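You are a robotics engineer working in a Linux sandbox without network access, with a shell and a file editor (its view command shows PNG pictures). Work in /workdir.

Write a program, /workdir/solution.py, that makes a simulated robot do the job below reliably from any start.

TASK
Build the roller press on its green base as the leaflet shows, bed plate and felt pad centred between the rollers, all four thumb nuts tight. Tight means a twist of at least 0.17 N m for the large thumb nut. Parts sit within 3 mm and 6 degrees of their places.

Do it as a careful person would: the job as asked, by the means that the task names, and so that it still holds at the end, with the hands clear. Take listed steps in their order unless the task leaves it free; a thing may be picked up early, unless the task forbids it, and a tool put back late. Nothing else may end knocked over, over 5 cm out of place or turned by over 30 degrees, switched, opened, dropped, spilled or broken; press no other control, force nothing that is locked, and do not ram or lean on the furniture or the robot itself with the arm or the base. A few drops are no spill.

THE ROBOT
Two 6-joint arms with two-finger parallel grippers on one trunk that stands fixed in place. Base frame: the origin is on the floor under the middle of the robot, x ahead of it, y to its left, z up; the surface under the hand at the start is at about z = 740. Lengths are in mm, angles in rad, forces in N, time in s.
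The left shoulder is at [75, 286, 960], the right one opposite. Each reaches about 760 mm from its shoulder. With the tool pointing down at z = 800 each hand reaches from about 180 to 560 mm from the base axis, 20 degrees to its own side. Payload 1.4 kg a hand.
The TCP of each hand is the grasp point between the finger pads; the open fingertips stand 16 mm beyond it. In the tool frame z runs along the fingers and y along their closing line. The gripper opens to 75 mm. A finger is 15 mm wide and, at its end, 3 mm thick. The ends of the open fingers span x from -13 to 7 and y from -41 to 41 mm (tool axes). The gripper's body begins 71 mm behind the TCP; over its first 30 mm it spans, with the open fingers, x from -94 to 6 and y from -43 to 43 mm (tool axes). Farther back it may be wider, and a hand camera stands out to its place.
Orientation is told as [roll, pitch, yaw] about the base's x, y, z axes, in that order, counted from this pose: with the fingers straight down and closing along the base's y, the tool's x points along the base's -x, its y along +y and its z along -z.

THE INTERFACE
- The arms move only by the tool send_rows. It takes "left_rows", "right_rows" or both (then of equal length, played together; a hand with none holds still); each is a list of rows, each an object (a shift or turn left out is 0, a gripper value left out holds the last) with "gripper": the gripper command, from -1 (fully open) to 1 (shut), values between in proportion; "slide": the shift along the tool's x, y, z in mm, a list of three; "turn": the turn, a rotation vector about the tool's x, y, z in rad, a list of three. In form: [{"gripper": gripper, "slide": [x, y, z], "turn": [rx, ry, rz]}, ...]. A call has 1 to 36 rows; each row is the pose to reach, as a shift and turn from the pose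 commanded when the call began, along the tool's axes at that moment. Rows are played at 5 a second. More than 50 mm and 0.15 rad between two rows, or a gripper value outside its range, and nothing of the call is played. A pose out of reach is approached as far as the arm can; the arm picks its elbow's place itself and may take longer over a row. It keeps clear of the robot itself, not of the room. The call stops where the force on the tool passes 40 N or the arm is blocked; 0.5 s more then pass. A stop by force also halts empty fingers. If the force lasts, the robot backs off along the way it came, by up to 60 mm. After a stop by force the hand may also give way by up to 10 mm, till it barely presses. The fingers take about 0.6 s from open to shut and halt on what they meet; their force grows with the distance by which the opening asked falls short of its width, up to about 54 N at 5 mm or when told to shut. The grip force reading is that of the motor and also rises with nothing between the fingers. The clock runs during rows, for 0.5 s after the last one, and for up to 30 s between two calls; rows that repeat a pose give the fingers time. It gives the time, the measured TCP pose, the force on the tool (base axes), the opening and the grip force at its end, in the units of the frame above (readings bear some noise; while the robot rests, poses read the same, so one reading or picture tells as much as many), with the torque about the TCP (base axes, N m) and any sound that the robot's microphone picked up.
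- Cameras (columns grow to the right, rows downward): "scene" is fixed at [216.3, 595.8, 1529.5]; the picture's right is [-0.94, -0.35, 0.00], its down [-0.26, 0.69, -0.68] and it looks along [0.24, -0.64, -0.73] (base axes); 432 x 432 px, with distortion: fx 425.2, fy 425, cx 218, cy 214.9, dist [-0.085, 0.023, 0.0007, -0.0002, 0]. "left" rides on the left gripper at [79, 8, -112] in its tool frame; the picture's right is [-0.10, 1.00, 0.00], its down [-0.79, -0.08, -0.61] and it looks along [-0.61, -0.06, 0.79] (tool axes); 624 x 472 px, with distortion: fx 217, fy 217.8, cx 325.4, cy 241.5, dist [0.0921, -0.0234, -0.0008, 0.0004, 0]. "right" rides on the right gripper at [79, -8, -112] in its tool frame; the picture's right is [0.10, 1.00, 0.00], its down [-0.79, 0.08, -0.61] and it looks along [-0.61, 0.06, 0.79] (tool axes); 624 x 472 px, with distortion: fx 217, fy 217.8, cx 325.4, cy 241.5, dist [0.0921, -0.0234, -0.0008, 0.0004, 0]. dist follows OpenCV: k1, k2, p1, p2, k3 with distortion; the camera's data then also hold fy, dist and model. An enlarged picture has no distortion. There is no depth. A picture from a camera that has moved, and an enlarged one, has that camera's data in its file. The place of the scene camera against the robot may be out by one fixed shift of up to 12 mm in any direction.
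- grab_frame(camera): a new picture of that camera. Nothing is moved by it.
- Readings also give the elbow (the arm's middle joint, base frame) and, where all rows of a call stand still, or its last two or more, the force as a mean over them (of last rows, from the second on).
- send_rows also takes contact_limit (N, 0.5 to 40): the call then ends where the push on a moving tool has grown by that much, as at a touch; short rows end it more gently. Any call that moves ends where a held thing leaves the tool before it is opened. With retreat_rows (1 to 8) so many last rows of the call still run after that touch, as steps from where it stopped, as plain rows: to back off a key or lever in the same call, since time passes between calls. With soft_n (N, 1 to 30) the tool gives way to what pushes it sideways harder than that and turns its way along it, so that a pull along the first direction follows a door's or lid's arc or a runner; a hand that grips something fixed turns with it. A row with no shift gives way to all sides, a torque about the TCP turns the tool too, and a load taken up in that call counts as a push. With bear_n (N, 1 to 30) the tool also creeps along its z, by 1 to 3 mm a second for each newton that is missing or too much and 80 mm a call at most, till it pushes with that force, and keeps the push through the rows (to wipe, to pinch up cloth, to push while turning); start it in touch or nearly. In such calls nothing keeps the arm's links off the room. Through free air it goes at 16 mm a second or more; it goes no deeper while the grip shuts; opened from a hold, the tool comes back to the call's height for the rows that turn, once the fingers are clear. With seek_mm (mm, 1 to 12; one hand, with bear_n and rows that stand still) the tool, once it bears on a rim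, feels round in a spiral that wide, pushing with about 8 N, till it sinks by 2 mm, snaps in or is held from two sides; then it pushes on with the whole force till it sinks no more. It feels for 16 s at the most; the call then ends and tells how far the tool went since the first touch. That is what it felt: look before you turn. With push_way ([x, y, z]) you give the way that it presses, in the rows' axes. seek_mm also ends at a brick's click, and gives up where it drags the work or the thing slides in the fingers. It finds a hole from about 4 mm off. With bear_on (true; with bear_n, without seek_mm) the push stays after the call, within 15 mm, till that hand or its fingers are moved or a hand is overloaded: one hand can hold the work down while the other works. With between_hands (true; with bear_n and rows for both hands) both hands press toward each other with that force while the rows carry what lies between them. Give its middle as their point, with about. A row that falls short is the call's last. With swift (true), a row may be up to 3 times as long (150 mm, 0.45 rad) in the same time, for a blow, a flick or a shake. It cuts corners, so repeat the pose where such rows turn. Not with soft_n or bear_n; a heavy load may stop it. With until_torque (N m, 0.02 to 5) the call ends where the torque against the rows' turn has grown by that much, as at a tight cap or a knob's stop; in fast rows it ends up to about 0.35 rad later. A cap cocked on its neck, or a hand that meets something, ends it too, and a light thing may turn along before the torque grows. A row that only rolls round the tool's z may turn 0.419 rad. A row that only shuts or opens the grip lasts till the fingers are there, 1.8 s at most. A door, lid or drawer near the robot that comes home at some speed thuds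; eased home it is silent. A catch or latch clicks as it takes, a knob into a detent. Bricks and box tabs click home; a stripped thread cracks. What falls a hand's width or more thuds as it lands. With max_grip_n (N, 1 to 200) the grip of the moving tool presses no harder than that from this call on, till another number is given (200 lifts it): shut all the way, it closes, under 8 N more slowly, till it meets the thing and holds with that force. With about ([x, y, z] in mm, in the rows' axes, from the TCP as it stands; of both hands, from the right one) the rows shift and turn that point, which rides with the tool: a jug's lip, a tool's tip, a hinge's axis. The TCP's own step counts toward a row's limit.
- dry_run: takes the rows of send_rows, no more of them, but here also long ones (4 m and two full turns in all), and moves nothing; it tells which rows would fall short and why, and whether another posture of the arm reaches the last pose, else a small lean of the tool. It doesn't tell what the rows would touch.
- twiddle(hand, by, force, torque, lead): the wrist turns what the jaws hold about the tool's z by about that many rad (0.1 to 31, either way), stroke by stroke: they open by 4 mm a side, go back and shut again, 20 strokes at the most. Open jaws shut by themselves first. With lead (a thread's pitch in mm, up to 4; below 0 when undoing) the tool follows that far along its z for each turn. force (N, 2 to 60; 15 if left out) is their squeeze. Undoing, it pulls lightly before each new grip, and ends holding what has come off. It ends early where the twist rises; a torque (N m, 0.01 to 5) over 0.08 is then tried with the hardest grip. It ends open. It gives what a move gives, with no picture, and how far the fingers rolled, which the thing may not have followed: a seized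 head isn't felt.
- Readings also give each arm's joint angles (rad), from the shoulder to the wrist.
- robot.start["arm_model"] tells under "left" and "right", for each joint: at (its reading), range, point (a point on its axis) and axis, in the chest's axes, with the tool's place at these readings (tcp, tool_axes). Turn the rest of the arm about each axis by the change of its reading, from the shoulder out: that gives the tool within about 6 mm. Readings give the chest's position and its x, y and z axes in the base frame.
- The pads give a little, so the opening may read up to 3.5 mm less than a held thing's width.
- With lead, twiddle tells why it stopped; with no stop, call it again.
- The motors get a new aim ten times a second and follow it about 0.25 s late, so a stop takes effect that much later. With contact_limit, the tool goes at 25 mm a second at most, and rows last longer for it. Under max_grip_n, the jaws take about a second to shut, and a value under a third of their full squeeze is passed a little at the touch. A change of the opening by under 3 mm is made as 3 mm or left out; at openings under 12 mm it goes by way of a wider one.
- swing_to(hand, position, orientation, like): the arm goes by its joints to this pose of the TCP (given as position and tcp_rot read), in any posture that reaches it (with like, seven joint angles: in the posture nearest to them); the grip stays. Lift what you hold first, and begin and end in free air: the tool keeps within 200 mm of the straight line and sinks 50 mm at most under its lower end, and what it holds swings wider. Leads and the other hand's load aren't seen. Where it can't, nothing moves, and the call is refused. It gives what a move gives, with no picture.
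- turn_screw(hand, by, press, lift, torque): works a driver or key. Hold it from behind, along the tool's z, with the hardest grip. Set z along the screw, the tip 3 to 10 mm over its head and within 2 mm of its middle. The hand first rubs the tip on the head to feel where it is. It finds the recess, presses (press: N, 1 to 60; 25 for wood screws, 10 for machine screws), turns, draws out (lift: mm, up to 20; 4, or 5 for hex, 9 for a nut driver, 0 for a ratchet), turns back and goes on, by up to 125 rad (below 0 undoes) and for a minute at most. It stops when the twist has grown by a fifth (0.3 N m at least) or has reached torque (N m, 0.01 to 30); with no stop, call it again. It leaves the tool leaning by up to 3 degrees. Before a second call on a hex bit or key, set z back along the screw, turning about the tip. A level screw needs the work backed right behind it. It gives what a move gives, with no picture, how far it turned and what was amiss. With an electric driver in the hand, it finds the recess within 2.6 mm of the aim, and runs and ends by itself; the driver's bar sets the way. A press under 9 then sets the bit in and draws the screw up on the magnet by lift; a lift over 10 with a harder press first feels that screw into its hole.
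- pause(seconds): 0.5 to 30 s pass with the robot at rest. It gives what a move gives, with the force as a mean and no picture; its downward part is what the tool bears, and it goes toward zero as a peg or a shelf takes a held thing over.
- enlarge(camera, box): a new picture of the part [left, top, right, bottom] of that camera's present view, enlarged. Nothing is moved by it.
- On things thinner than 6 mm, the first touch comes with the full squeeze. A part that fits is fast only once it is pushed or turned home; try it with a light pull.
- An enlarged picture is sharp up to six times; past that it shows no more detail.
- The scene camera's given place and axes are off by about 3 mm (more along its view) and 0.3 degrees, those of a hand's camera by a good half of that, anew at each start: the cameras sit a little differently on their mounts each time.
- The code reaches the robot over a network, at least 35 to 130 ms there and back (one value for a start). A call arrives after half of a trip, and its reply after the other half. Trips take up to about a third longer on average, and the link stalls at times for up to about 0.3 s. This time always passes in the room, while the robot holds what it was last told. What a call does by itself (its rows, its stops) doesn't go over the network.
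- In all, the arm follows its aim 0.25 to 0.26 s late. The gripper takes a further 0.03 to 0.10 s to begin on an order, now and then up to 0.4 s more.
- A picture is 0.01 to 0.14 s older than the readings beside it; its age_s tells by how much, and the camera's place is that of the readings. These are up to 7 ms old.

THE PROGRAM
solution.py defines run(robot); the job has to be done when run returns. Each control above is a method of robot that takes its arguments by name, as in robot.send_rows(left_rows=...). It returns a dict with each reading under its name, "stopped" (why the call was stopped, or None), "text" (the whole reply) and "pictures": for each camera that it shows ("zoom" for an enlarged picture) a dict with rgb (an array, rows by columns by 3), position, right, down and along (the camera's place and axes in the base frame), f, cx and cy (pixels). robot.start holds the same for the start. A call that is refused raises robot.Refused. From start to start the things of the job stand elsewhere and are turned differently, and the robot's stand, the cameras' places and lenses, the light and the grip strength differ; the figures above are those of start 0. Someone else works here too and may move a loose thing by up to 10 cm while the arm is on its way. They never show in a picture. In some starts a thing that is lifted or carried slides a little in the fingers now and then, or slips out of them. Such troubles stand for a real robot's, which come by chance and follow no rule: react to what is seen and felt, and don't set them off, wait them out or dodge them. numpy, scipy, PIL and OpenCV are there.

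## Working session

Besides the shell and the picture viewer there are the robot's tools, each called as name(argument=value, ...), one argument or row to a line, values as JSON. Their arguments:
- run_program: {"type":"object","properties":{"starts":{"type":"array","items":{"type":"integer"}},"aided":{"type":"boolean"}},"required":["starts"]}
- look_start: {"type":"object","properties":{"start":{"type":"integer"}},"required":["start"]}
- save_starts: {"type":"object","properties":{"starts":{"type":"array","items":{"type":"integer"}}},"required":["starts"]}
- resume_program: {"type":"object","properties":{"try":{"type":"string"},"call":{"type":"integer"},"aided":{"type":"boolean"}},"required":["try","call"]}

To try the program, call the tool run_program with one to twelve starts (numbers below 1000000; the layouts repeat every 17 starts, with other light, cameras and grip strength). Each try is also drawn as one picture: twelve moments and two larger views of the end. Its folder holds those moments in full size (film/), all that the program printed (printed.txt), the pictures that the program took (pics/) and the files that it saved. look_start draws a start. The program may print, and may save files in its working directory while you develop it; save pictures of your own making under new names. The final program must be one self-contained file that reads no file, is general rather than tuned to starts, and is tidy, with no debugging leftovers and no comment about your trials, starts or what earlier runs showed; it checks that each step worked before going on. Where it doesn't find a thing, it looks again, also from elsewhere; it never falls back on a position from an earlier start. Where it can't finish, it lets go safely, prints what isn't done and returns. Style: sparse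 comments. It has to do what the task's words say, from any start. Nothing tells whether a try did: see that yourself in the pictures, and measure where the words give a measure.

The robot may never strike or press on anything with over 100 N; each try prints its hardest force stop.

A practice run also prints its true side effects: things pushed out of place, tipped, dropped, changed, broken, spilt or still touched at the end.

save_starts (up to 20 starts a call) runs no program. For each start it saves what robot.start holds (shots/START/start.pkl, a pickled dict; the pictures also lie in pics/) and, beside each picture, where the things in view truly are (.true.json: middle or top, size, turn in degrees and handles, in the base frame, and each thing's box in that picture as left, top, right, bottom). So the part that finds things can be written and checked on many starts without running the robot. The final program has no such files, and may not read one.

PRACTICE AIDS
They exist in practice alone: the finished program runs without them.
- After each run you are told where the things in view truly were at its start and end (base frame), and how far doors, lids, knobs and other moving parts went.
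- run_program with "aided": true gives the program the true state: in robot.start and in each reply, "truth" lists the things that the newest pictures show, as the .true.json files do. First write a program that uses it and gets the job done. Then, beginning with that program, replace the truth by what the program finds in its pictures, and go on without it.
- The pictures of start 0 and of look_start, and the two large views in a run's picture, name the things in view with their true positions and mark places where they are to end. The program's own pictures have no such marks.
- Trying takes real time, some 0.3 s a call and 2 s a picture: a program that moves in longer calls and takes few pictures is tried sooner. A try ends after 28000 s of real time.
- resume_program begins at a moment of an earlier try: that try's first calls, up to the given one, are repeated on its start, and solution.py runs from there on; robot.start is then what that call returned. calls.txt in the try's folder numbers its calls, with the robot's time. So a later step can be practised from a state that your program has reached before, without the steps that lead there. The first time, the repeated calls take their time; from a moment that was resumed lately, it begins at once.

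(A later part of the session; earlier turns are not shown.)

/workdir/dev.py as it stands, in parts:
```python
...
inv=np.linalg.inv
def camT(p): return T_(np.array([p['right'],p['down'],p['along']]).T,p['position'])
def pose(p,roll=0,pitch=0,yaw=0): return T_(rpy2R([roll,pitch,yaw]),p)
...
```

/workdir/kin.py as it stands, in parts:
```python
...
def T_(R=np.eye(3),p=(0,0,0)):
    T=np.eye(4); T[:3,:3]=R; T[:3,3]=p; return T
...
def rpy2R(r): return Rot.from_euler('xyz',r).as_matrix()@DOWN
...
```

```bash
cd /workdir; ls runs/007_start6/pics | grep png | tr '\n' ' '; cat mont.py; python3 -c "
import pickle
d=pickle.load(open('runs/007_start6/data.pkl','rb'))
print(type(d),len(d))
for x in d[1] if isinstance(d,tuple) else d:
    print({k:(v if not isinstance(v,dict) else 'pic') for k,v in x.items() if k not in ('T','Tr','Tl')} if isinstance(x,dict) else type(x))
" 2>&1 | cut -c1-300 | head -30
```

```text
000_left.png 000_right.png 000_scene.png 198_zoom.png 199_zoom.png 200_zoom.png 205_zoom.png 206_zoom.png 207_zoom.png 211_zoom.png 212_zoom.png 213_zoom.png 218_zoom.png 219_zoom.png 220_zoom.png 224_zoom.png 225_zoom.png 226_zoom.png 231_zoom.png 232_zoom.png 233_zoom.png 237_zoom.png 238_zoom.png 239_zoom.png 243_zoom.png 244_zoom.png 245_zoom.png 250_zoom.png 251_zoom.png 252_zoom.png import sys, cv2, numpy as np
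def mont(files, out, cols=3, scale=1.0, label=True):
    ims=[cv2.imread(f) if isinstance(f,str) else f for f in files]
    h=max(i.shape[0] for i in ims); w=max(i.shape[1] for i in ims)
    rows=(len(ims)+cols-1)//cols
    M=np.zeros((rows*h,cols*w,3),np.uint8)
    for k,i in enumerate(ims):
        r,c=divmod(k,cols); M[r*h:r*h+i.shape[0],c*w:c*w+i.shape[1]]=i
        if label and isinstance(files[k],str):
            cv2.putText(M,'/'.join(files[k].split('/')[-3::2]),(c*w+3,r*h+14),0,0.45,(0,255,255),1)
    if scale!=1: M=cv2.resize(M,None,fx=scale,fy=scale,interpolation=cv2.INTER_AREA if scale<1 else cv2.INTER_CUBIC)
    cv2.imwrite(out,M)
if __name__=='__main__':
    out=sys.argv[1]; cols=int(sys.argv[2]); scale=float(sys.argv[3])
    mont(sys.argv[4:],out,cols,scale)
<class 'tuple'> 2
{'q': array([0.618, 0.445, 1.585, 1.101, 1.562, 0.602]), 'g': 75, 's': 'pic', 'r': 'pic', 'l': 'pic'}
{'q': array([ 0.696,  0.478,  1.538,  1.114,  1.564, -0.093]), 'g': 75, 's': 'pic', 'r': 'pic', 'l': 'pic'}
{'q': array([ 0.771,  0.466,  1.6  ,  1.107,  1.564, -0.787]), 'g': 75, 's': 'pic', 'r': 'pic', 'l': 'pic'}
{'q': array([ 0.805,  0.356,  1.744,  1.058,  1.564, -1.478]), 'g': 75, 's': 'pic', 'r': 'pic', 'l': 'pic'}
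{'q': array([0.565, 0.351, 1.74 , 1.054, 1.564, 1.349]), 'g': 75, 's': 'pic', 'r': 'pic', 'l': 'pic'}
{'q': array([0.878, 0.016, 2.269, 0.295, 2.136, 0.71 ]), 'g': 75, 's': 'pic', 'r': 'pic', 'l': 'pic'}
{'q': array([ 0.456,  0.068,  2.187,  0.457,  0.89 , -0.949]), 'g': 75, 's': 'pic', 'r': 'pic', 'l': 'pic'}
{'q': array([ 0.777,  0.422,  1.62 ,  1.091,  1.56 , -0.806]), 'g': 14, 's': 'pic', 'r': 'pic', 'l': 'pic'}
{'q': array([0.613, 0.447, 1.587, 1.103, 1.564, 0.6  ]), 'g': 14, 's': 'pic', 'r': 'pic', 'l': 'pic'}
```

```bash
cd /workdir; P=runs/007_start6/pics; python3 mont.py tmp/g.png 3 0.9 $P/199_zoom.png $P/206_zoom.png $P/212_zoom.png $P/219_zoom.png $P/225_zoom.png $P/232_zoom.png $P/238_zoom.png $P/245_zoom.png $P/252_zoom.png
```

```text
(no output)
```

View /workdir/tmp/g.png

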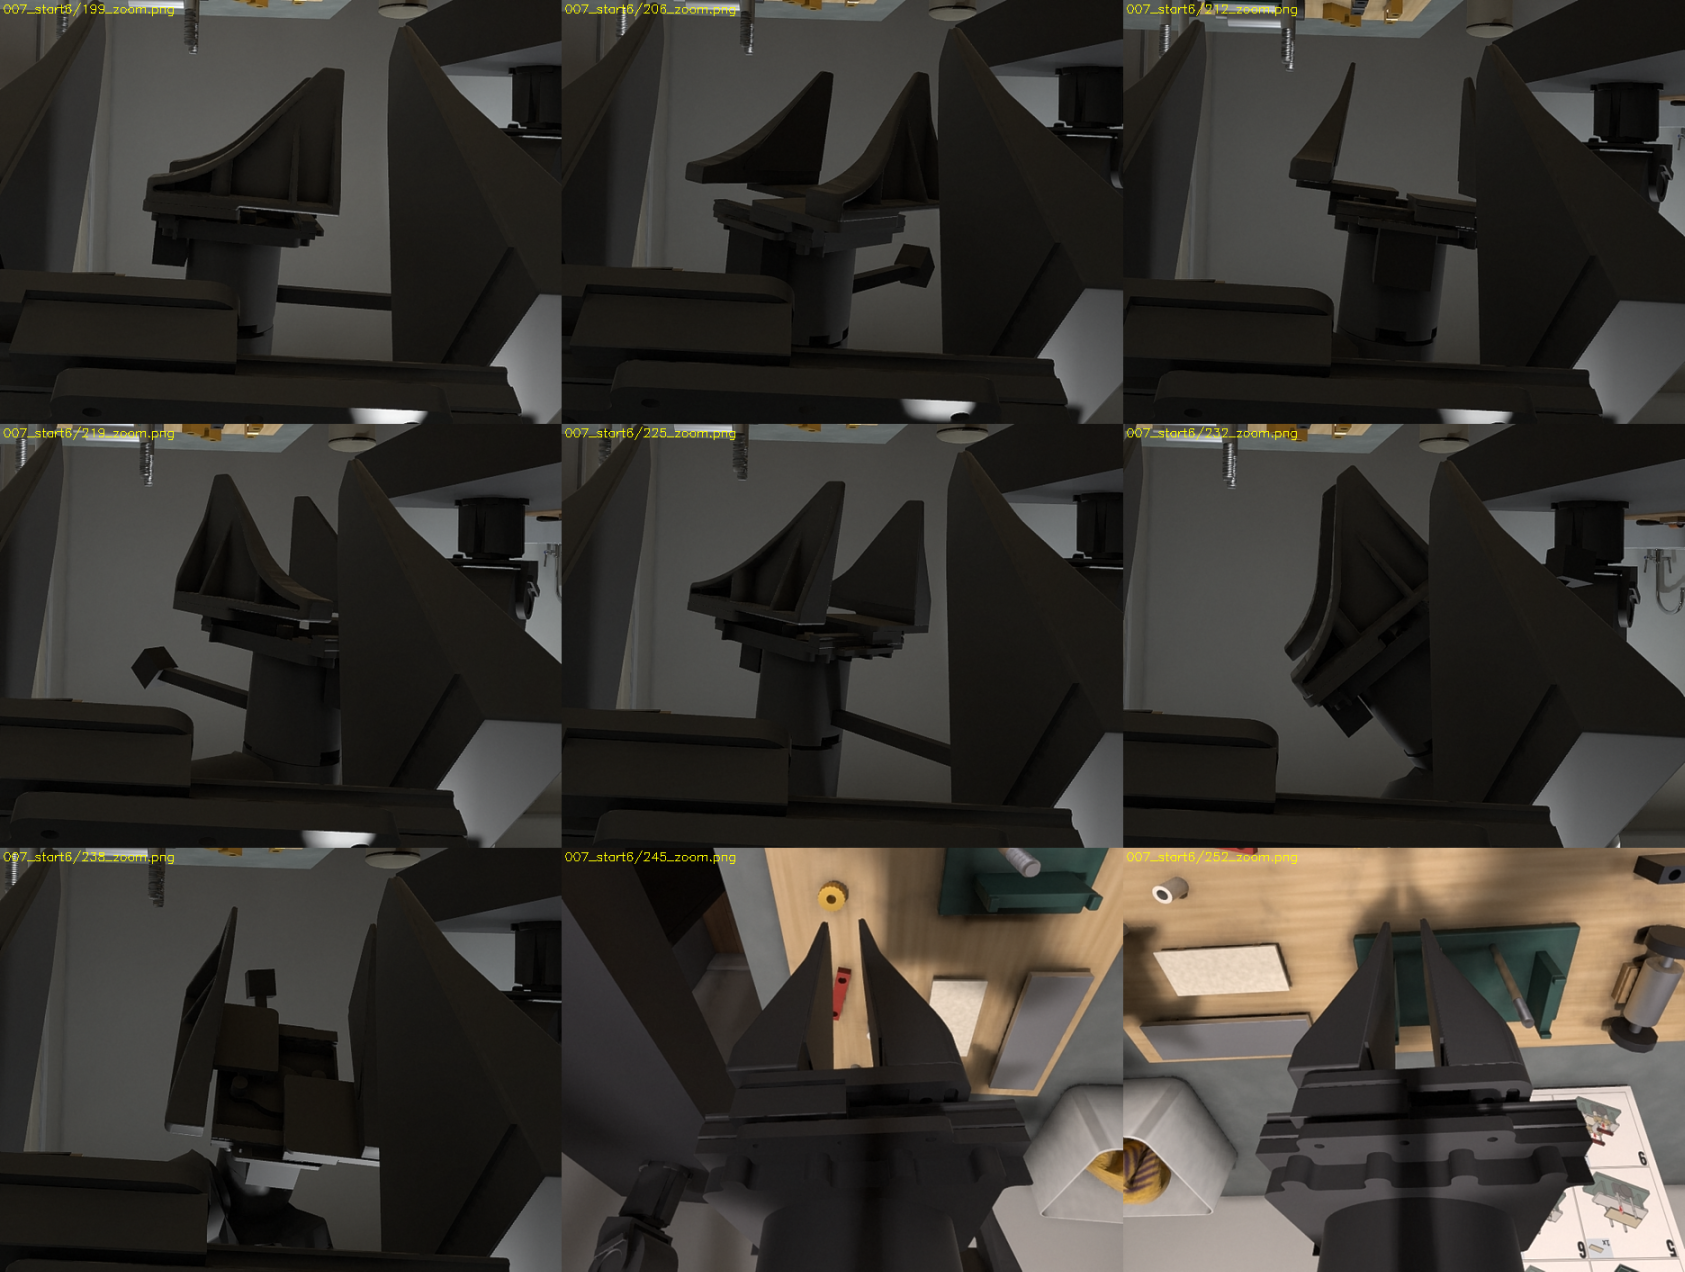

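```bash
cd /workdir; python3 -c "
from dev import *
st,data=pickle.load(open('runs/005_start5/data.pkl','rb'))
np.set_printoptions(precision=5)
for h in ('left','right'):
    T=T_(rpy2R(st[h+'_tcp_rot']),st[h+'_position']); print(inv(T)@camT(st['pictures'][h]))
print({k:v for k,v in st['pictures']['left'].items() if k!='rgb'})
print({k:v for k,v in st['pictures']['scene'].items() if k!='rgb'})
for d in data[:3]:
    print({k:v for k,v in d['pic'].items() if k!='rgb'}); print(inv(d['T'])@camT(d['pic']))
print(st['text'])
"; cat runs/009_start1/printed.txt | head -30; head -12 runs/009_start1/calls.txt
```

```text
[[  -0.09719   -0.78763   -0.60846   78.19056]
 [   0.99527   -0.07695   -0.05931    9.16455]
 [  -0.00013   -0.61133    0.79134 -112.59066]
 [   0.         0.         0.         1.     ]]
[[   0.09815   -0.78714   -0.60889   78.88506]
 [   0.99514    0.0787     0.05879   -8.44573]
 [   0.00161   -0.61174    0.79103 -111.37516]
 [   0.         0.         0.         1.     ]]
{'position': array([ 215.6,  168.8, 1133.4]), 'right': array([0.1111, 0.9938, 0.0054]), 'down': array([ 0.7846, -0.091 ,  0.6133]), 'along': array([ 0.61  , -0.0639, -0.7898]), 'f': 217.0, 'cx': 325.4, 'cy': 241.5, 'fy': 217.8, 'dist': array([ 0.0921, -0.0234, -0.0008,  0.0004,  0.    ]), 'model': 'radial', 'age_s': 0.049}
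{'position': array([  42.3,   44.4, 1779. ]), 'right': array([-0.0765, -0.9971,  0.    ]), 'down': array([-0.9538,  0.0732, -0.2913]), 'along': array([ 0.2905, -0.0223, -0.9566]), 'f': 481.1, 'cx': 218.0, 'cy': 214.9, 'fy': 480.8, 'dist': array([-0.085 ,  0.023 ,  0.0007, -0.0002,  0.    ]), 'model': 'radial', 'age_s': 0.035}
{'position': array([ 344.9,  208.9, 1006. ]), 'right': array([ 0.3167,  0.9331, -0.1704]), 'down': array([ 0.5138, -0.0178,  0.8577]), 'along': array([ 0.7973, -0.3592, -0.4851]), 'f': 416.3, 'cx': 382.3, 'cy': 424.6, 'age_s': 0.042}
[[  -0.09808   -0.78741   -0.60855   78.03179]
 [   0.99518   -0.07696   -0.06086    9.65404]
 [   0.00111   -0.61158    0.7912  -112.76621]
 [   0.         0.         0.         1.     ]]
{'position': array([ 293.5,  112. , 1004.2]), 'right': array([0.7319, 0.6351, 0.2471]), 'down': array([ 0.1923, -0.5404,  0.8192]), 'along': array([ 0.6538, -0.552 , -0.5176]), 'f': 405.4, 'cx': 221.2, 'cy': 429.1, 'age_s': 0.041}
[[  -0.09733   -0.78691   -0.60942   78.26951]
 [   0.99529   -0.07607   -0.06075    9.4287 ]
 [   0.00151   -0.61244    0.79056 -112.59718]
 [   0.         0.         0.         1.     ]]
{'position': array([408.8, 205.1, 999.8]), 'right': array([ 0.9092,  0.3974, -0.1243]), 'down': array([ 0.3042, -0.4298,  0.8502]), 'along': array([ 0.2844, -0.8108, -0.5116]), 'f': 376.7, 'cx': 279.9, 'cy': 397.5, 'age_s': 0.042}
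[[  -0.09776   -0.78735   -0.6088    78.36305]
 [   0.99522   -0.07656   -0.06073    9.60888]
 [   0.00111   -0.61182    0.791   -112.87671]
 [   0.         0.         0.         1.     ]]
clock: 0.0
left_position: [294.0, 159.1, 1021.0]
left_tcp_rot: [0.005, -0.003, -0.014]
left_wrist_force: [0.6, 0.0, -0.8]
left_torque: [0.03, -0.01, 0.02]
left_gripper_width: 75.1
left_gripper_force: 0.1
left_joint angles: [0.475, 0.164, 0.0, 1.485, 1.492, 1.578, 0.461]
left_elbow: [116.0, 271.1, 1220.2]
right_position: [297.7, -149.8, 1020.9]
right_tcp_rot: [-0.003, 0.0, 0.01]
right_wrist_force: [-1.2, 0.7, 0.5]
right_torque: [-0.04, 0.0, 0.01]
right_gripper_width: 75.1
right_gripper_force: 0.1
right_joint angles: [0.492, 0.195, 0.0, 1.447, 1.501, 1.574, 0.482]
right_elbow: [123.0, -266.0, 1219.1]
chest position: [-0.1, 0.0, 960.0]
chest axes: [[1.0, 0.0004, 0.0], [-0.0004, 1.0, 0.0], [0.0, 0.0, 1.0]]
75 [  2.3  78.9 -11.1] [ 0.007  0.029 -0.011  0.013 -0.001  0.012] [-6.36, 3.7, 0.79] None
70 [  1.9  77.9 -11.4] [ 0.017  0.032 -0.009  0.005 -0.01   0.024] [-5.76, 4.91, 2.02] None
65 [  1.4  77.2 -11.3] [ 0.029  0.03   0.001 -0.016 -0.039  0.033] [-5.91, 7.25, 3.18] None
61 [  1.3  76.3 -11.3] [ 0.042  0.036 -0.005 -0.029 -0.074  0.041] [-3.09, 8.04, 3.73] None
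60 [  1.   75.1 -11.3] [ 0.056  0.041 -0.006 -0.047 -0.108  0.05 ] [-3.41, 11.42, 4.79] None
59 [  0.8  74.  -11.5] [ 0.07   0.047 -0.01  -0.064 -0.139  0.061] [-4.39, 13.67, 5.67] None
58 [  0.6  72.9 -11.4] [ 0.085  0.051 -0.011 -0.082 -0.17   0.072] [-2.99, 16.0, 7.19] None
57 [  0.4  71.8 -11.5] [ 0.1    0.054 -0.012 -0.103 -0.199  0.085] [-3.37, 18.07, 7.81] None
56 [  0.3  70.9 -11.4] [ 0.112  0.056 -0.009 -0.128 -0.229  0.097] [-3.5, 21.03, 8.79] None
55 [  0.1  70.  -11.5] [ 0.126  0.055  0.001 -0.158 -0.262  0.111] [2.4, 20.43, 10.85] None
54 [ -0.8  63.8 -11.3] [ 0.13   0.055  0.008 -0.183 -0.294  0.113] [1.67, 21.73, 13.08] None
49 [ -6.    7.5 -11.2] [ 0.08   0.06  -0.001 -0.118 -0.21   0.06 ] [-2.89, 17.28, 9.65] None
44 [ -5.6   9.2 -11.4] [ 0.047  0.06  -0.001 -0.081 -0.14   0.024] [-7.54, 12.71, 8.7] None
39 [ -4.9  11.5 -12.7] [ 0.026  0.057  0.002 -0.051 -0.068  0.003] [-6.76, 9.07, 8.05] None
34 [ -5.9  14.  -16. ] [ 0.012  0.045  0.009 -0.038 -0.005 -0.007] [-7.08, 4.92, 6.01] None
29 [ -6.2  21.6 -27.1] [ 0.002  0.026 -0.008 -0.013  0.013 -0.009] [-4.28, 2.84, 2.38] None
24 [  1.9  22.8 -17.8] [ 0.003  0.021 -0.012  0.007  0.011 -0.002] [-6.26, 3.58, 0.08] None
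19 [  2.2  20.7 -10.7] [ 0.006  0.025 -0.01   0.007  0.01   0.011] [-7.46, 4.5, 0.8] None
14 [  1.1  16.1 -12.7] [ 0.006  0.017  0.007 -0.007  0.003  0.008] [-7.54, 4.88, 0.38] None
9 [  0.8  15.6 -12.6] [ 0.012  0.019  0.004 -0.013 -0.011  0.013] [-7.41, 5.83, 0.6] None
4 [  0.3  14.6 -12.6] [ 0.024  0.031 -0.016 -0.014 -0.026  0.018] [-5.83, 6.93, 0.75] None
-1 [ -0.1  13.9 -12.4] [ 0.036  0.02   0.011 -0.061 -0.056  0.021] [-7.84, 10.12, 2.53] None
[{'name': 'green press base', 'centre': [499.0, -24.0, 808.0], 'size': [210.0, 116.0, 118.0], 'yaw': -90.0, 'tilt': 0, 'foot_top_z': [749.0, 867.0]}]
1 1.2 s swing_to
2 2.6 s send_rows
3 4.2 s send_rows
4 7.3 s send_rows
5 9.9 s send_rows
6 11.1 s send_rows
7 12.5 s send_rows
8 13.8 s send_rows
9 15.2 s send_rows
10 16.6 s send_rows
11 18.0 s send_rows
12 19.4 s send_rows
```

```bash
mkdir -p /workdir/src; cd /workdir/src; cat > a_geometry.py <<'E'
"""Builds the roller press. Lengths are in mm, angles in rad, poses are 4 x 4 matrices."""
import itertools

import cv2
import numpy as np
from scipy.spatial import ConvexHull
from scipy.spatial.transform import Rotation

inv, norm, PI = np.linalg.inv, np.linalg.norm, np.pi
X, Y, Z = 0, 1, 2
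AXES = np.eye(3)


class Trouble(Exception):
    """A step did not come off."""


# ---------------------------------------------------------------- geometry

def turn(axis, angle):
    angle = np.asarray(angle, float)
    T = np.zeros(angle.shape + (4, 4))
    i, j = (axis + 1) % 3, (axis + 2) % 3
    T[..., axis, axis] = T[..., 3, 3] = 1
    T[..., i, i] = T[..., j, j] = np.cos(angle)
    T[..., j, i] = np.sin(angle)
    T[..., i, j] = -T[..., j, i]
    return T


def shift(x=0., y=0., z=0.):
    p = np.stack(np.broadcast_arrays(x, y, z), -1)
    T = np.zeros(p.shape[:-1] + (4, 4)) + np.eye(4)
    T[..., :3, 3] = p
    return T


def frame(R, p=(0, 0, 0)):
    T = shift(*p)
    T[:3, :3] = R
    return T


def to_pose(v):
    """Pose from a shift and a rotation vector."""
    v = np.asarray(v, float)
    T = shift(v[..., 0], v[..., 1], v[..., 2])
    T[..., :3, :3] = Rotation.from_rotvec(v[..., 3:].reshape(-1, 3).copy()).as_matrix().reshape(v.shape[:-1] + (3, 3))
    return T


def to_vector(T):
    w = Rotation.from_matrix(T[..., :3, :3].reshape(-1, 3, 3)).as_rotvec()
    return np.concatenate([T[..., :3, 3], w.reshape(T.shape[:-2] + (3,))], -1)


def carry(T, P):
    P = np.asarray(P, float)
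    return P @ np.swapaxes(T[..., :3, :3], -1, -2) + (T[..., None, :3, 3] if P.ndim > 1 else T[..., :3, 3])


def unit(v):
    return v / np.maximum(norm(v, axis=-1, keepdims=True), 1e-9)


def heading(T, axis=X):
    return np.arctan2(T[..., 1, axis], T[..., 0, axis])


def between(A, B, t):
    return A @ to_pose(np.multiply.outer(t, to_vector(inv(A) @ B)))


class Shape:
    """A union of boxes, rods and convex hulls, with the edges that a camera may see."""

    def __init__(self):
        self.boxes, self.rods, self.hulls = [], [], []
        self.lines, self.rings, self.flanks = [], [], []

    def box(self, lo, hi):
        lo, hi = np.array(lo, float), np.array(hi, float)
        self.boxes.append((lo, hi))
        for k in range(3):
            i, j = (k + 1) % 3, (k + 2) % 3
            for a, b in itertools.product((lo[i], hi[i]), (lo[j], hi[j])):
                p, q = lo.copy(), hi.copy()
                p[i] = q[i] = a
                p[j] = q[j] = b
                self.lines.append((p, q))
        return self

    def slab(self, lo, hi, r):
        """A box whose upper and upright edges are rounded."""
        lo, hi = np.array(lo, float), np.array(hi, float)
        for k in range(3):
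            inset = r * (1 - AXES[k])
            self.boxes.append((lo + inset, hi - inset))
            i, j = (k + 1) % 3, (k + 2) % 3
            for a, b in itertools.product((lo[i] + r, hi[i] - r), (lo[j] + r, hi[j] - r)):
                c = a * AXES[i] + b * AXES[j]
                if k == Z or c[Z] > lo[Z] + 1.01 * r:
                    self.flanks.append((k, c + (lo[k] + r) * AXES[k], c + (hi[k] - r) * AXES[k], r))
        return self

    def ring(self, axis, centre, r):
        self.rings.append((axis, np.array(centre, float), r))
        return self

    def rod(self, axis, centre, a, b, r, ends=(True, True)):
        p, q = np.array(centre, float), np.array(centre, float)
        p[axis], q[axis] = a, b
        self.rods.append((axis, p, q, r))
        self.flanks.append((axis, p, q, r))
        for seen, c in zip(ends, (p, q)):
            if seen:
                self.ring(axis, c, r)
        return self

    def hull(self, points):
        self.hulls.append(np.unique(ConvexHull(points).equations.round(5), axis=0))
        return self

    def outline(self, eye, step):
        """Points on the edges and on the flanks' outlines, and the edges' directions there."""
        segments, P, D = list(self.lines), [], []
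        for k, p, q, r in self.flanks:
            e = (eye - p) * (1 - AXES[k])
            c = r / max(norm(e), 1e-6)
            if c < 0.95:
                e = unit(e)
                w = np.sqrt(1 - c * c) * np.array([-e[(k + 2) % 3], e[(k + 1) % 3]]) @ AXES[[(k + 1) % 3, (k + 2) % 3]]
                segments += [(p + r * (c * e + s * w), q + r * (c * e + s * w)) for s in (1, -1)]
        for p, q in segments:
            n = max(1, round(norm(q - p) / step))
            P.append(p + np.outer((np.arange(n) + .5) / n, q - p))
            D.append(np.tile(unit(q - p), (n, 1)))
        for k, c, r in self.rings:
            t = np.linspace(0, 2 * PI, max(10, int(2 * PI * r / step)), endpoint=False)
            plane = AXES[[(k + 1) % 3, (k + 2) % 3]]
            P.append(c + r * np.c_[np.cos(t), np.sin(t)] @ plane)
            D.append(np.c_[-np.sin(t), np.cos(t)] @ plane)
        return np.concatenate(P), np.concatenate(D)

    def hides(self, eye, P, grow=-0.25):
        d = P - eye
        d = np.where(np.abs(d) < 1e-9, 1e-9, d)
        spans = []
        for lo, hi in self.boxes:
            a, b = (lo - grow - eye) / d, (hi + grow - eye) / d
            spans.append((np.minimum(a, b).max(1), np.maximum(a, b).min(1)))
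        for k, p, q, r in self.rods:
            e, f = (eye - p) * (1 - AXES[k]), d * (1 - AXES[k])
            A, B = (f * f).sum(1), f @ e
            root = np.sqrt(np.maximum(B * B - A * (e @ e - (r + grow) ** 2), 0))
            a, b = (p[k] - grow - eye[k]) / d[:, k], (q[k] + grow - eye[k]) / d[:, k]
            spans.append((np.maximum((-B - root) / A, np.minimum(a, b)), np.minimum((root - B) / A, np.maximum(a, b))))
        for planes in self.hulls:
            slope = d @ planes[:, :3].T + 1e-12
            t = (grow - planes[:, :3] @ eye - planes[:, 3]) / slope
            spans.append((np.where(slope < 0, t, -9).max(1), np.where(slope > 0, t, 9).min(1)))
        return np.any([(a < b) & (a < 1) & (b > 0) for a, b in spans], 0)

    def distance(self, P):
        gaps = [np.abs(P - (lo + hi) / 2) - (hi - lo) / 2 for lo, hi in self.boxes]
        for k, p, q, r in self.rods:
            e = P - (p + q) / 2
            gaps.append(np.stack([np.hypot(e[..., (k + 1) % 3], e[..., (k + 2) % 3]) - r,
                                  np.abs(e[..., k]) - (q[k] - p[k]) / 2], -1))
        return np.min([norm(np.maximum(g, 0), axis=-1) + np.minimum(g.max(-1), 0) for g in gaps], 0)


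E
cat > b_kinematics.py <<'E'
# ---------------------------------------------------------------- kinematics
# Joints: azimuth, shoulder, elbow, wrist pitch, wrist yaw, roll. Both arms are alike in these terms.

JOINT_AXES = (Z, Y, Y, Y, X, Z)
LINKS = shift(*np.array([[20, 0, 0], [0, 0, 264], [-60, 0, 245], [0, 0, 74], [0, 0, 0], [44, 0, 166.35]]).T)
LOW = np.array([-2.3, -1.53, 0.36, -1.53, -1.53, -2.05])
HIGH = np.array([2.3, 2.05, 3.05, 1.53, 1.53, 2.05])
DOWN = np.diag([-1., 1, -1, 1])


def chain(q):
    """The frames of the six joints and of the tool, from the foot of the arm."""
    T, frames = np.eye(4), []
    for i, axis in enumerate(JOINT_AXES):
        T = T @ turn(axis, q[..., i])
        frames.append(T)
        T = T @ LINKS[i]
    return frames + [T]


def joints(T):
    """The joint angles for a tool pose; a pose out of reach gives an elbow below its range."""
    wrist = T[..., :3, 3] - T[..., :3, :3] @ LINKS[5, :3, 3]
    azimuth = np.arctan2(wrist[..., Y], wrist[..., X])
    M = turn(Z, -azimuth) @ T
    pitch = np.arctan2(M[..., 0, 2], M[..., 2, 2]) % (2 * PI)
    r = np.hypot(wrist[..., X], wrist[..., Y]) - LINKS[0, X, 3] - LINKS[3, Z, 3] * np.sin(pitch)
    z = wrist[..., Z] - LINKS[3, Z, 3] * np.cos(pitch)
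    upper, fore, bend = LINKS[1, Z, 3], norm(LINKS[2, :3, 3]), np.arctan2(-LINKS[2, X, 3], LINKS[2, Z, 3])
    e = np.arccos(np.clip((r * r + z * z - upper ** 2 - fore ** 2) / (2 * upper * fore), -1, 1))
    shoulder = np.arctan2(r, z) - np.arctan2(fore * np.sin(e), upper + fore * np.cos(e))
    return np.stack([azimuth, shoulder, e + bend, pitch - shoulder - e - bend,
                     -np.arcsin(np.clip(M[..., 1, 2], -1, 1)), np.arctan2(M[..., 1, 0], M[..., 1, 1])], -1)


def jacobian(frames, point=None):
    """Motion of a point of the tool and turn of the tool (rows) for each joint (columns)."""
    point = frames[6][..., :3, 3] if point is None else point
    axes = [F[..., :3, k] for F, k in zip(frames, JOINT_AXES)]
    return np.stack([np.concatenate([np.cross(a, point - F[..., :3, 3]), a], -1) for a, F in zip(axes, frames)], -1)


def own_weight(q):
    """The torques (N m) that the arm's weight puts on its joints."""
    F = chain(q)
    at = [f[..., :3, 3] for f in F]
    masses = ((2, (at[1] + at[2]) / 2, 1.2), (3, (at[2] + at[3]) / 2, 1.0), (4, at[4], 0.45), (5, at[5], 0.4),
              (6, carry(F[6], [-35, 0, -90]), 0.7))
    return sum(-9.81e-3 * kg * jacobian(F, c)[..., Z, :] * (np.arange(6) < n) for n, c, kg in masses)


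def slack(q):
    return np.minimum(q - LOW, HIGH - q).min(-1)


E
cat > c_vision.py <<'E'
# ---------------------------------------------------------------- pictures

class View:
    """An undistorted picture with the place of its camera and the things that block its sight."""

    def __init__(self, picture, pose, blockers=()):
        self.rgb, self.pose, self.blockers = picture['rgb'], pose, list(blockers)
        self.f, self.centre = picture['f'], np.array([picture['cx'], picture['cy']])
        self.size = np.array(self.rgb.shape[1::-1])
        self.tone = np.sqrt(self.rgb.astype(np.float32) + 4)
        smooth = cv2.GaussianBlur(self.tone, (0, 0), 0.9)
        self.gx, self.gy = cv2.Scharr(smooth, -1, 1, 0) / 32, cv2.Scharr(smooth, -1, 0, 1) / 32
        self.noise = float(np.median(norm(self.gx[::3, ::3], axis=2))) + 0.01
        self.maps = {}

    @property
    def eye(self):
        return self.pose[:3, 3]

    def pixels(self, P):
        return self.centre + self.f * P[..., :2] / np.maximum(P[..., 2:], 1)

    def project(self, P):
        return self.pixels(carry(inv(self.pose), P))

    def inside(self, uv, margin=3):
        return ((uv > margin) & (uv < self.size - 1 - margin)).all(-1)

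    def free(self, P, others=()):
        seen = np.ones(len(P), bool)
        for shape, T, grow in self.blockers + list(others):
            back = inv(T)
            seen &= ~shape.hides(carry(back, self.eye), carry(back, P), grow)
        return seen

    def edges(self, shape, T, others=(), spacing=5):
        """The visible edge points of a shape: own coordinates, pixels, normals in the picture, weights."""
        eye = carry(inv(T), self.eye)
        P, D = shape.outline(eye, max(1., spacing * norm(eye) / self.f))
        M = inv(self.pose) @ T
        C, D = carry(M, P), D @ M[:3, :3].T
        uv = self.pixels(C)
        t = D[:, :2] - (uv - self.centre) / self.f * D[:, 2:]
        weight = norm(t, axis=1)
        keep = np.flatnonzero((C[:, 2] > 15) & (weight > 0.15) & self.inside(uv))
        keep = keep[~shape.hides(eye, P[keep]) & self.free(carry(T, P[keep]), others)]
        t = unit(t[keep])
        return P[keep], uv[keep], np.c_[-t[:, 1], t[:, 0]], np.minimum(1, weight[keep])

    def match(self, uv, normal, spread):
        """How far along each normal the likeliest edge lies, and how clear it is."""
        reach = int(2 * spread + 1.5)
        steps = np.arange(-reach - 1, reach + 2)
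        along = np.c_[normal[:, 1], -normal[:, 0]]
        gx = gy = 0
        for side in (-1.5, 0, 1.5):
            at = ((uv + side * along)[:, None] + steps[:, None] * normal[:, None]).astype(np.float32)
            gx = gx + cv2.remap(self.gx, at, None, cv2.INTER_LINEAR) / 3
            gy = gy + cv2.remap(self.gy, at, None, cv2.INTER_LINEAR) / 3
        across, askew = (norm(gx * n[:, 0, None, None] + gy * n[:, 1, None, None], axis=2) for n in (normal, along))
        a, b, c = across[:, :-2], across[:, 1:-1], across[:, 2:]
        clear = np.maximum(b - 1.5 * askew[:, 1:-1] - self.noise, 0) * ((b >= a) & (b > c))
        clear /= clear + 4 * self.noise
        offset = steps[1:-1] + np.clip(0.5 * (a - c) / np.minimum(a - 2 * b + c, -1e-9), -1, 1)
        best = np.arange(len(uv)), (clear * np.sqrt(b) * np.exp(-0.5 * (steps[1:-1] / spread) ** 2)).argmax(1)
        return offset[best], clear[best]

    def edge_maps(self, blur):
        """Edge strength for twelve directions."""
        if blur not in self.maps:
            smooth = cv2.GaussianBlur(self.tone, (0, 0), max(0.9, 0.4 * blur))
            gx, gy = cv2.Scharr(smooth, -1, 1, 0) / 32, cv2.Scharr(smooth, -1, 0, 1) / 32
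            xx, yy, xy = (cv2.transform(a * b, np.ones((1, 3))) for a, b in ((gx, gx), (gy, gy), (gx, gy)))
            floor, maps = float(np.median(np.sqrt(xx + yy)[::3, ::3])) + 0.01, []
            for k in range(12):
                c, s = float(np.cos(k * PI / 12)), float(np.sin(k * PI / 12))
                across = np.maximum(xx * (c * c) + yy * (s * s) + xy * (2 * c * s), 0)
                e = np.maximum(np.sqrt(across) - 2 * np.sqrt(np.maximum(xx + yy - across, 0)) - floor, 0)
                maps.append(cv2.GaussianBlur(e / (e + 4 * floor), (0, 0), blur / 2))
            self.maps[blur] = np.array(maps)
        return self.maps[blur]

    def slide(self, uv, normal, reach, blur):
        """The shift in the picture that lays these edge points best on edges, and its score."""
        way = np.round(np.arctan2(normal[:, 1], normal[:, 0]) * 12 / PI).astype(int) % 12
        steps = np.arange(-(reach // blur), reach // blur + 1) * blur
        u, v = (np.clip(np.round(uv[:, k, None] + steps).astype(int), 0, self.size[k] - 1) for k in (0, 1))
        score = self.edge_maps(blur)[way[:, None, None], v[:, :, None], u[:, None, :]].mean(0)
        i, j = np.unravel_index(score.argmax(), score.shape)
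        return score[i, j], steps[[j, i]]


class Fit:
    """The pose of a shape, fitted to the edges in some views. doubt: how far it may stray, in its own axes."""

    def __init__(self, views, shape, T, doubt=None, others=(), spreads=(8, 5, 3, 2, 1.5, 1.2)):
        first, self.score, self.count, self.info = T, 0., 0, np.eye(6) * 1e-4
        hold = np.diag(np.full(6, 1e-4) if doubt is None else 1 / np.square(doubt))
        for spread in spreads:
            seen = []
            for view in views:
                P, uv, n, w = view.edges(shape, T, others)
                if len(P) > 3:
                    offset, clear = view.match(uv, n, spread)
                    seen.append((view, P, n, (n * uv).sum(1) + offset, clear, w))
            for k in range(3 if seen else 0):
                self.info, pull, hits, total = np.zeros((6, 6)), np.zeros(6), 0, 0
                for view, P, n, goal, clear, w in seen:
                    M = inv(view.pose) @ T
                    C = carry(M, P)
                    miss = goal - (n * view.pixels(C)).sum(1)
                    a = np.c_[n, -(n * C[:, :2]).sum(1) / C[:, 2]] * view.f / C[:, 2:] @ M[:3, :3]
                    J = np.c_[a, np.cross(P, a)]
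                    trust = w * clear / (1 + (miss / (0.6 * spread * 0.8 ** k)) ** 2) ** 2
                    self.info += J.T @ (J * trust[:, None])
                    pull += J.T @ (trust * miss)
                    hits, total = hits + w @ (np.minimum(1, 2 * clear) * (np.abs(miss) < 1.2)), total + w.sum()
                self.score, self.count = hits / total, total
                T = T @ to_pose(np.linalg.solve(self.info + hold, pull + hold @ to_vector(inv(T) @ first)))
        self.pose = T


def sweep(view, shape, T, reach, roll, others=(), keep=3):
    """Poses that fit best when the camera's aim is off by up to reach (px) and roll."""
    P, uv, n, _ = view.edges(shape, T, others, 9)
    if len(P) < 12:
        return []
    middle, found = carry(T, P.mean(0)), []
    sight, distance = unit(middle - view.eye), norm(middle - view.eye)
    span = norm(uv - uv.mean(0), axis=1).max()
    blur = int(np.clip(reach / 14, 2, 7))
    step = 1.5 * blur / span
    for angle in np.arange(-int(roll / step), int(roll / step) + 1) * step:
        for scale in (1 - step, 1, 1 + step) if roll > 0.05 else (1,):
            about = shift(*(view.eye + sight * distance * scale)) @ to_pose(np.r_[0, 0, 0, angle * sight])
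            U = about @ shift(*-middle) @ T
            moved = view.project(carry(U, P))
            score, d = view.slide(moved, n, int(reach), blur)
            a, b = (unit(view.pose[:3, :3] @ np.r_[moved.mean(0) + e - view.centre, view.f]) for e in (0, d))
            found.append((score, shift(*view.eye) @ to_pose(np.r_[0, 0, 0, np.cross(a, b)]) @ shift(*-view.eye) @ U))
    return [U for _, U in sorted(found, key=lambda f: -f[0])[:keep]]


E
cd ..; cat > build.sh <<'E'
#!/bin/sh
cat /workdir/src/*.py > /workdir/press.py
E
chmod +x build.sh; ./build.sh; python3 -c "
from press import *
import pickle
np.set_printoptions(precision=4,suppress=True)
for s in range(4):
  st=pickle.load(open(f'shots/{s}/start.pkl','rb'))
  for h,sd in (('left',1),('right',-1)):
    T=frame(Rotation.from_euler('xyz',st[h+'_tcp_rot']).as_matrix(),st[h+'_position'])@DOWN
    F=shift(60,300*sd,960); q=joints(inv(F)@T); a=np.array(st[h+'_joint angles'])[[0,1,3,4,5,6]]
    print(q-np.array([-sd*a[0],a[1],a[2],a[3],sd*(PI/2-a[4]),-sd*a[5]]),to_vector(inv(F@chain(q)[6])@T).round(6))
print(own_weight(q))
"
```

```text
[-0.0003  0.001  -0.0014 -0.0002  0.0005  0.0007] [-0. -0.  0.  0. -0. -0.]
[-0.0004 -0.0017  0.002  -0.0017 -0.0006 -0.0004] [ 0. -0. -0.  0.  0.  0.]
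[-0.0004 -0.0008  0.0005 -0.0005  0.0013  0.0006] [ 0.  0.  0. -0.  0. -0.]
[-0.0007  0.0006  0.      0.0001 -0.0006  0.0004] [ 0. -0.  0.  0.  0.  0.]
[ 0.0012  0.0005 -0.0018  0.0017  0.0003  0.0003] [0. 0. 0. 0. 0. 0.]
[ 0.0006  0.0013 -0.0016  0.0018  0.0004  0.0006] [-0.  0.  0.  0. -0.  0.]
[-0.0005  0.0001  0.001   0.0006 -0.0002 -0.0005] [ 0.  0. -0. -0.  0.  0.]
[-0.0001  0.0007 -0.0013 -0.0006  0.0013 -0.0001] [-0.  0.  0. -0.  0.  0.]
[ 0.      5.9597  4.9614 -0.0569 -0.0273  0.0002]
```

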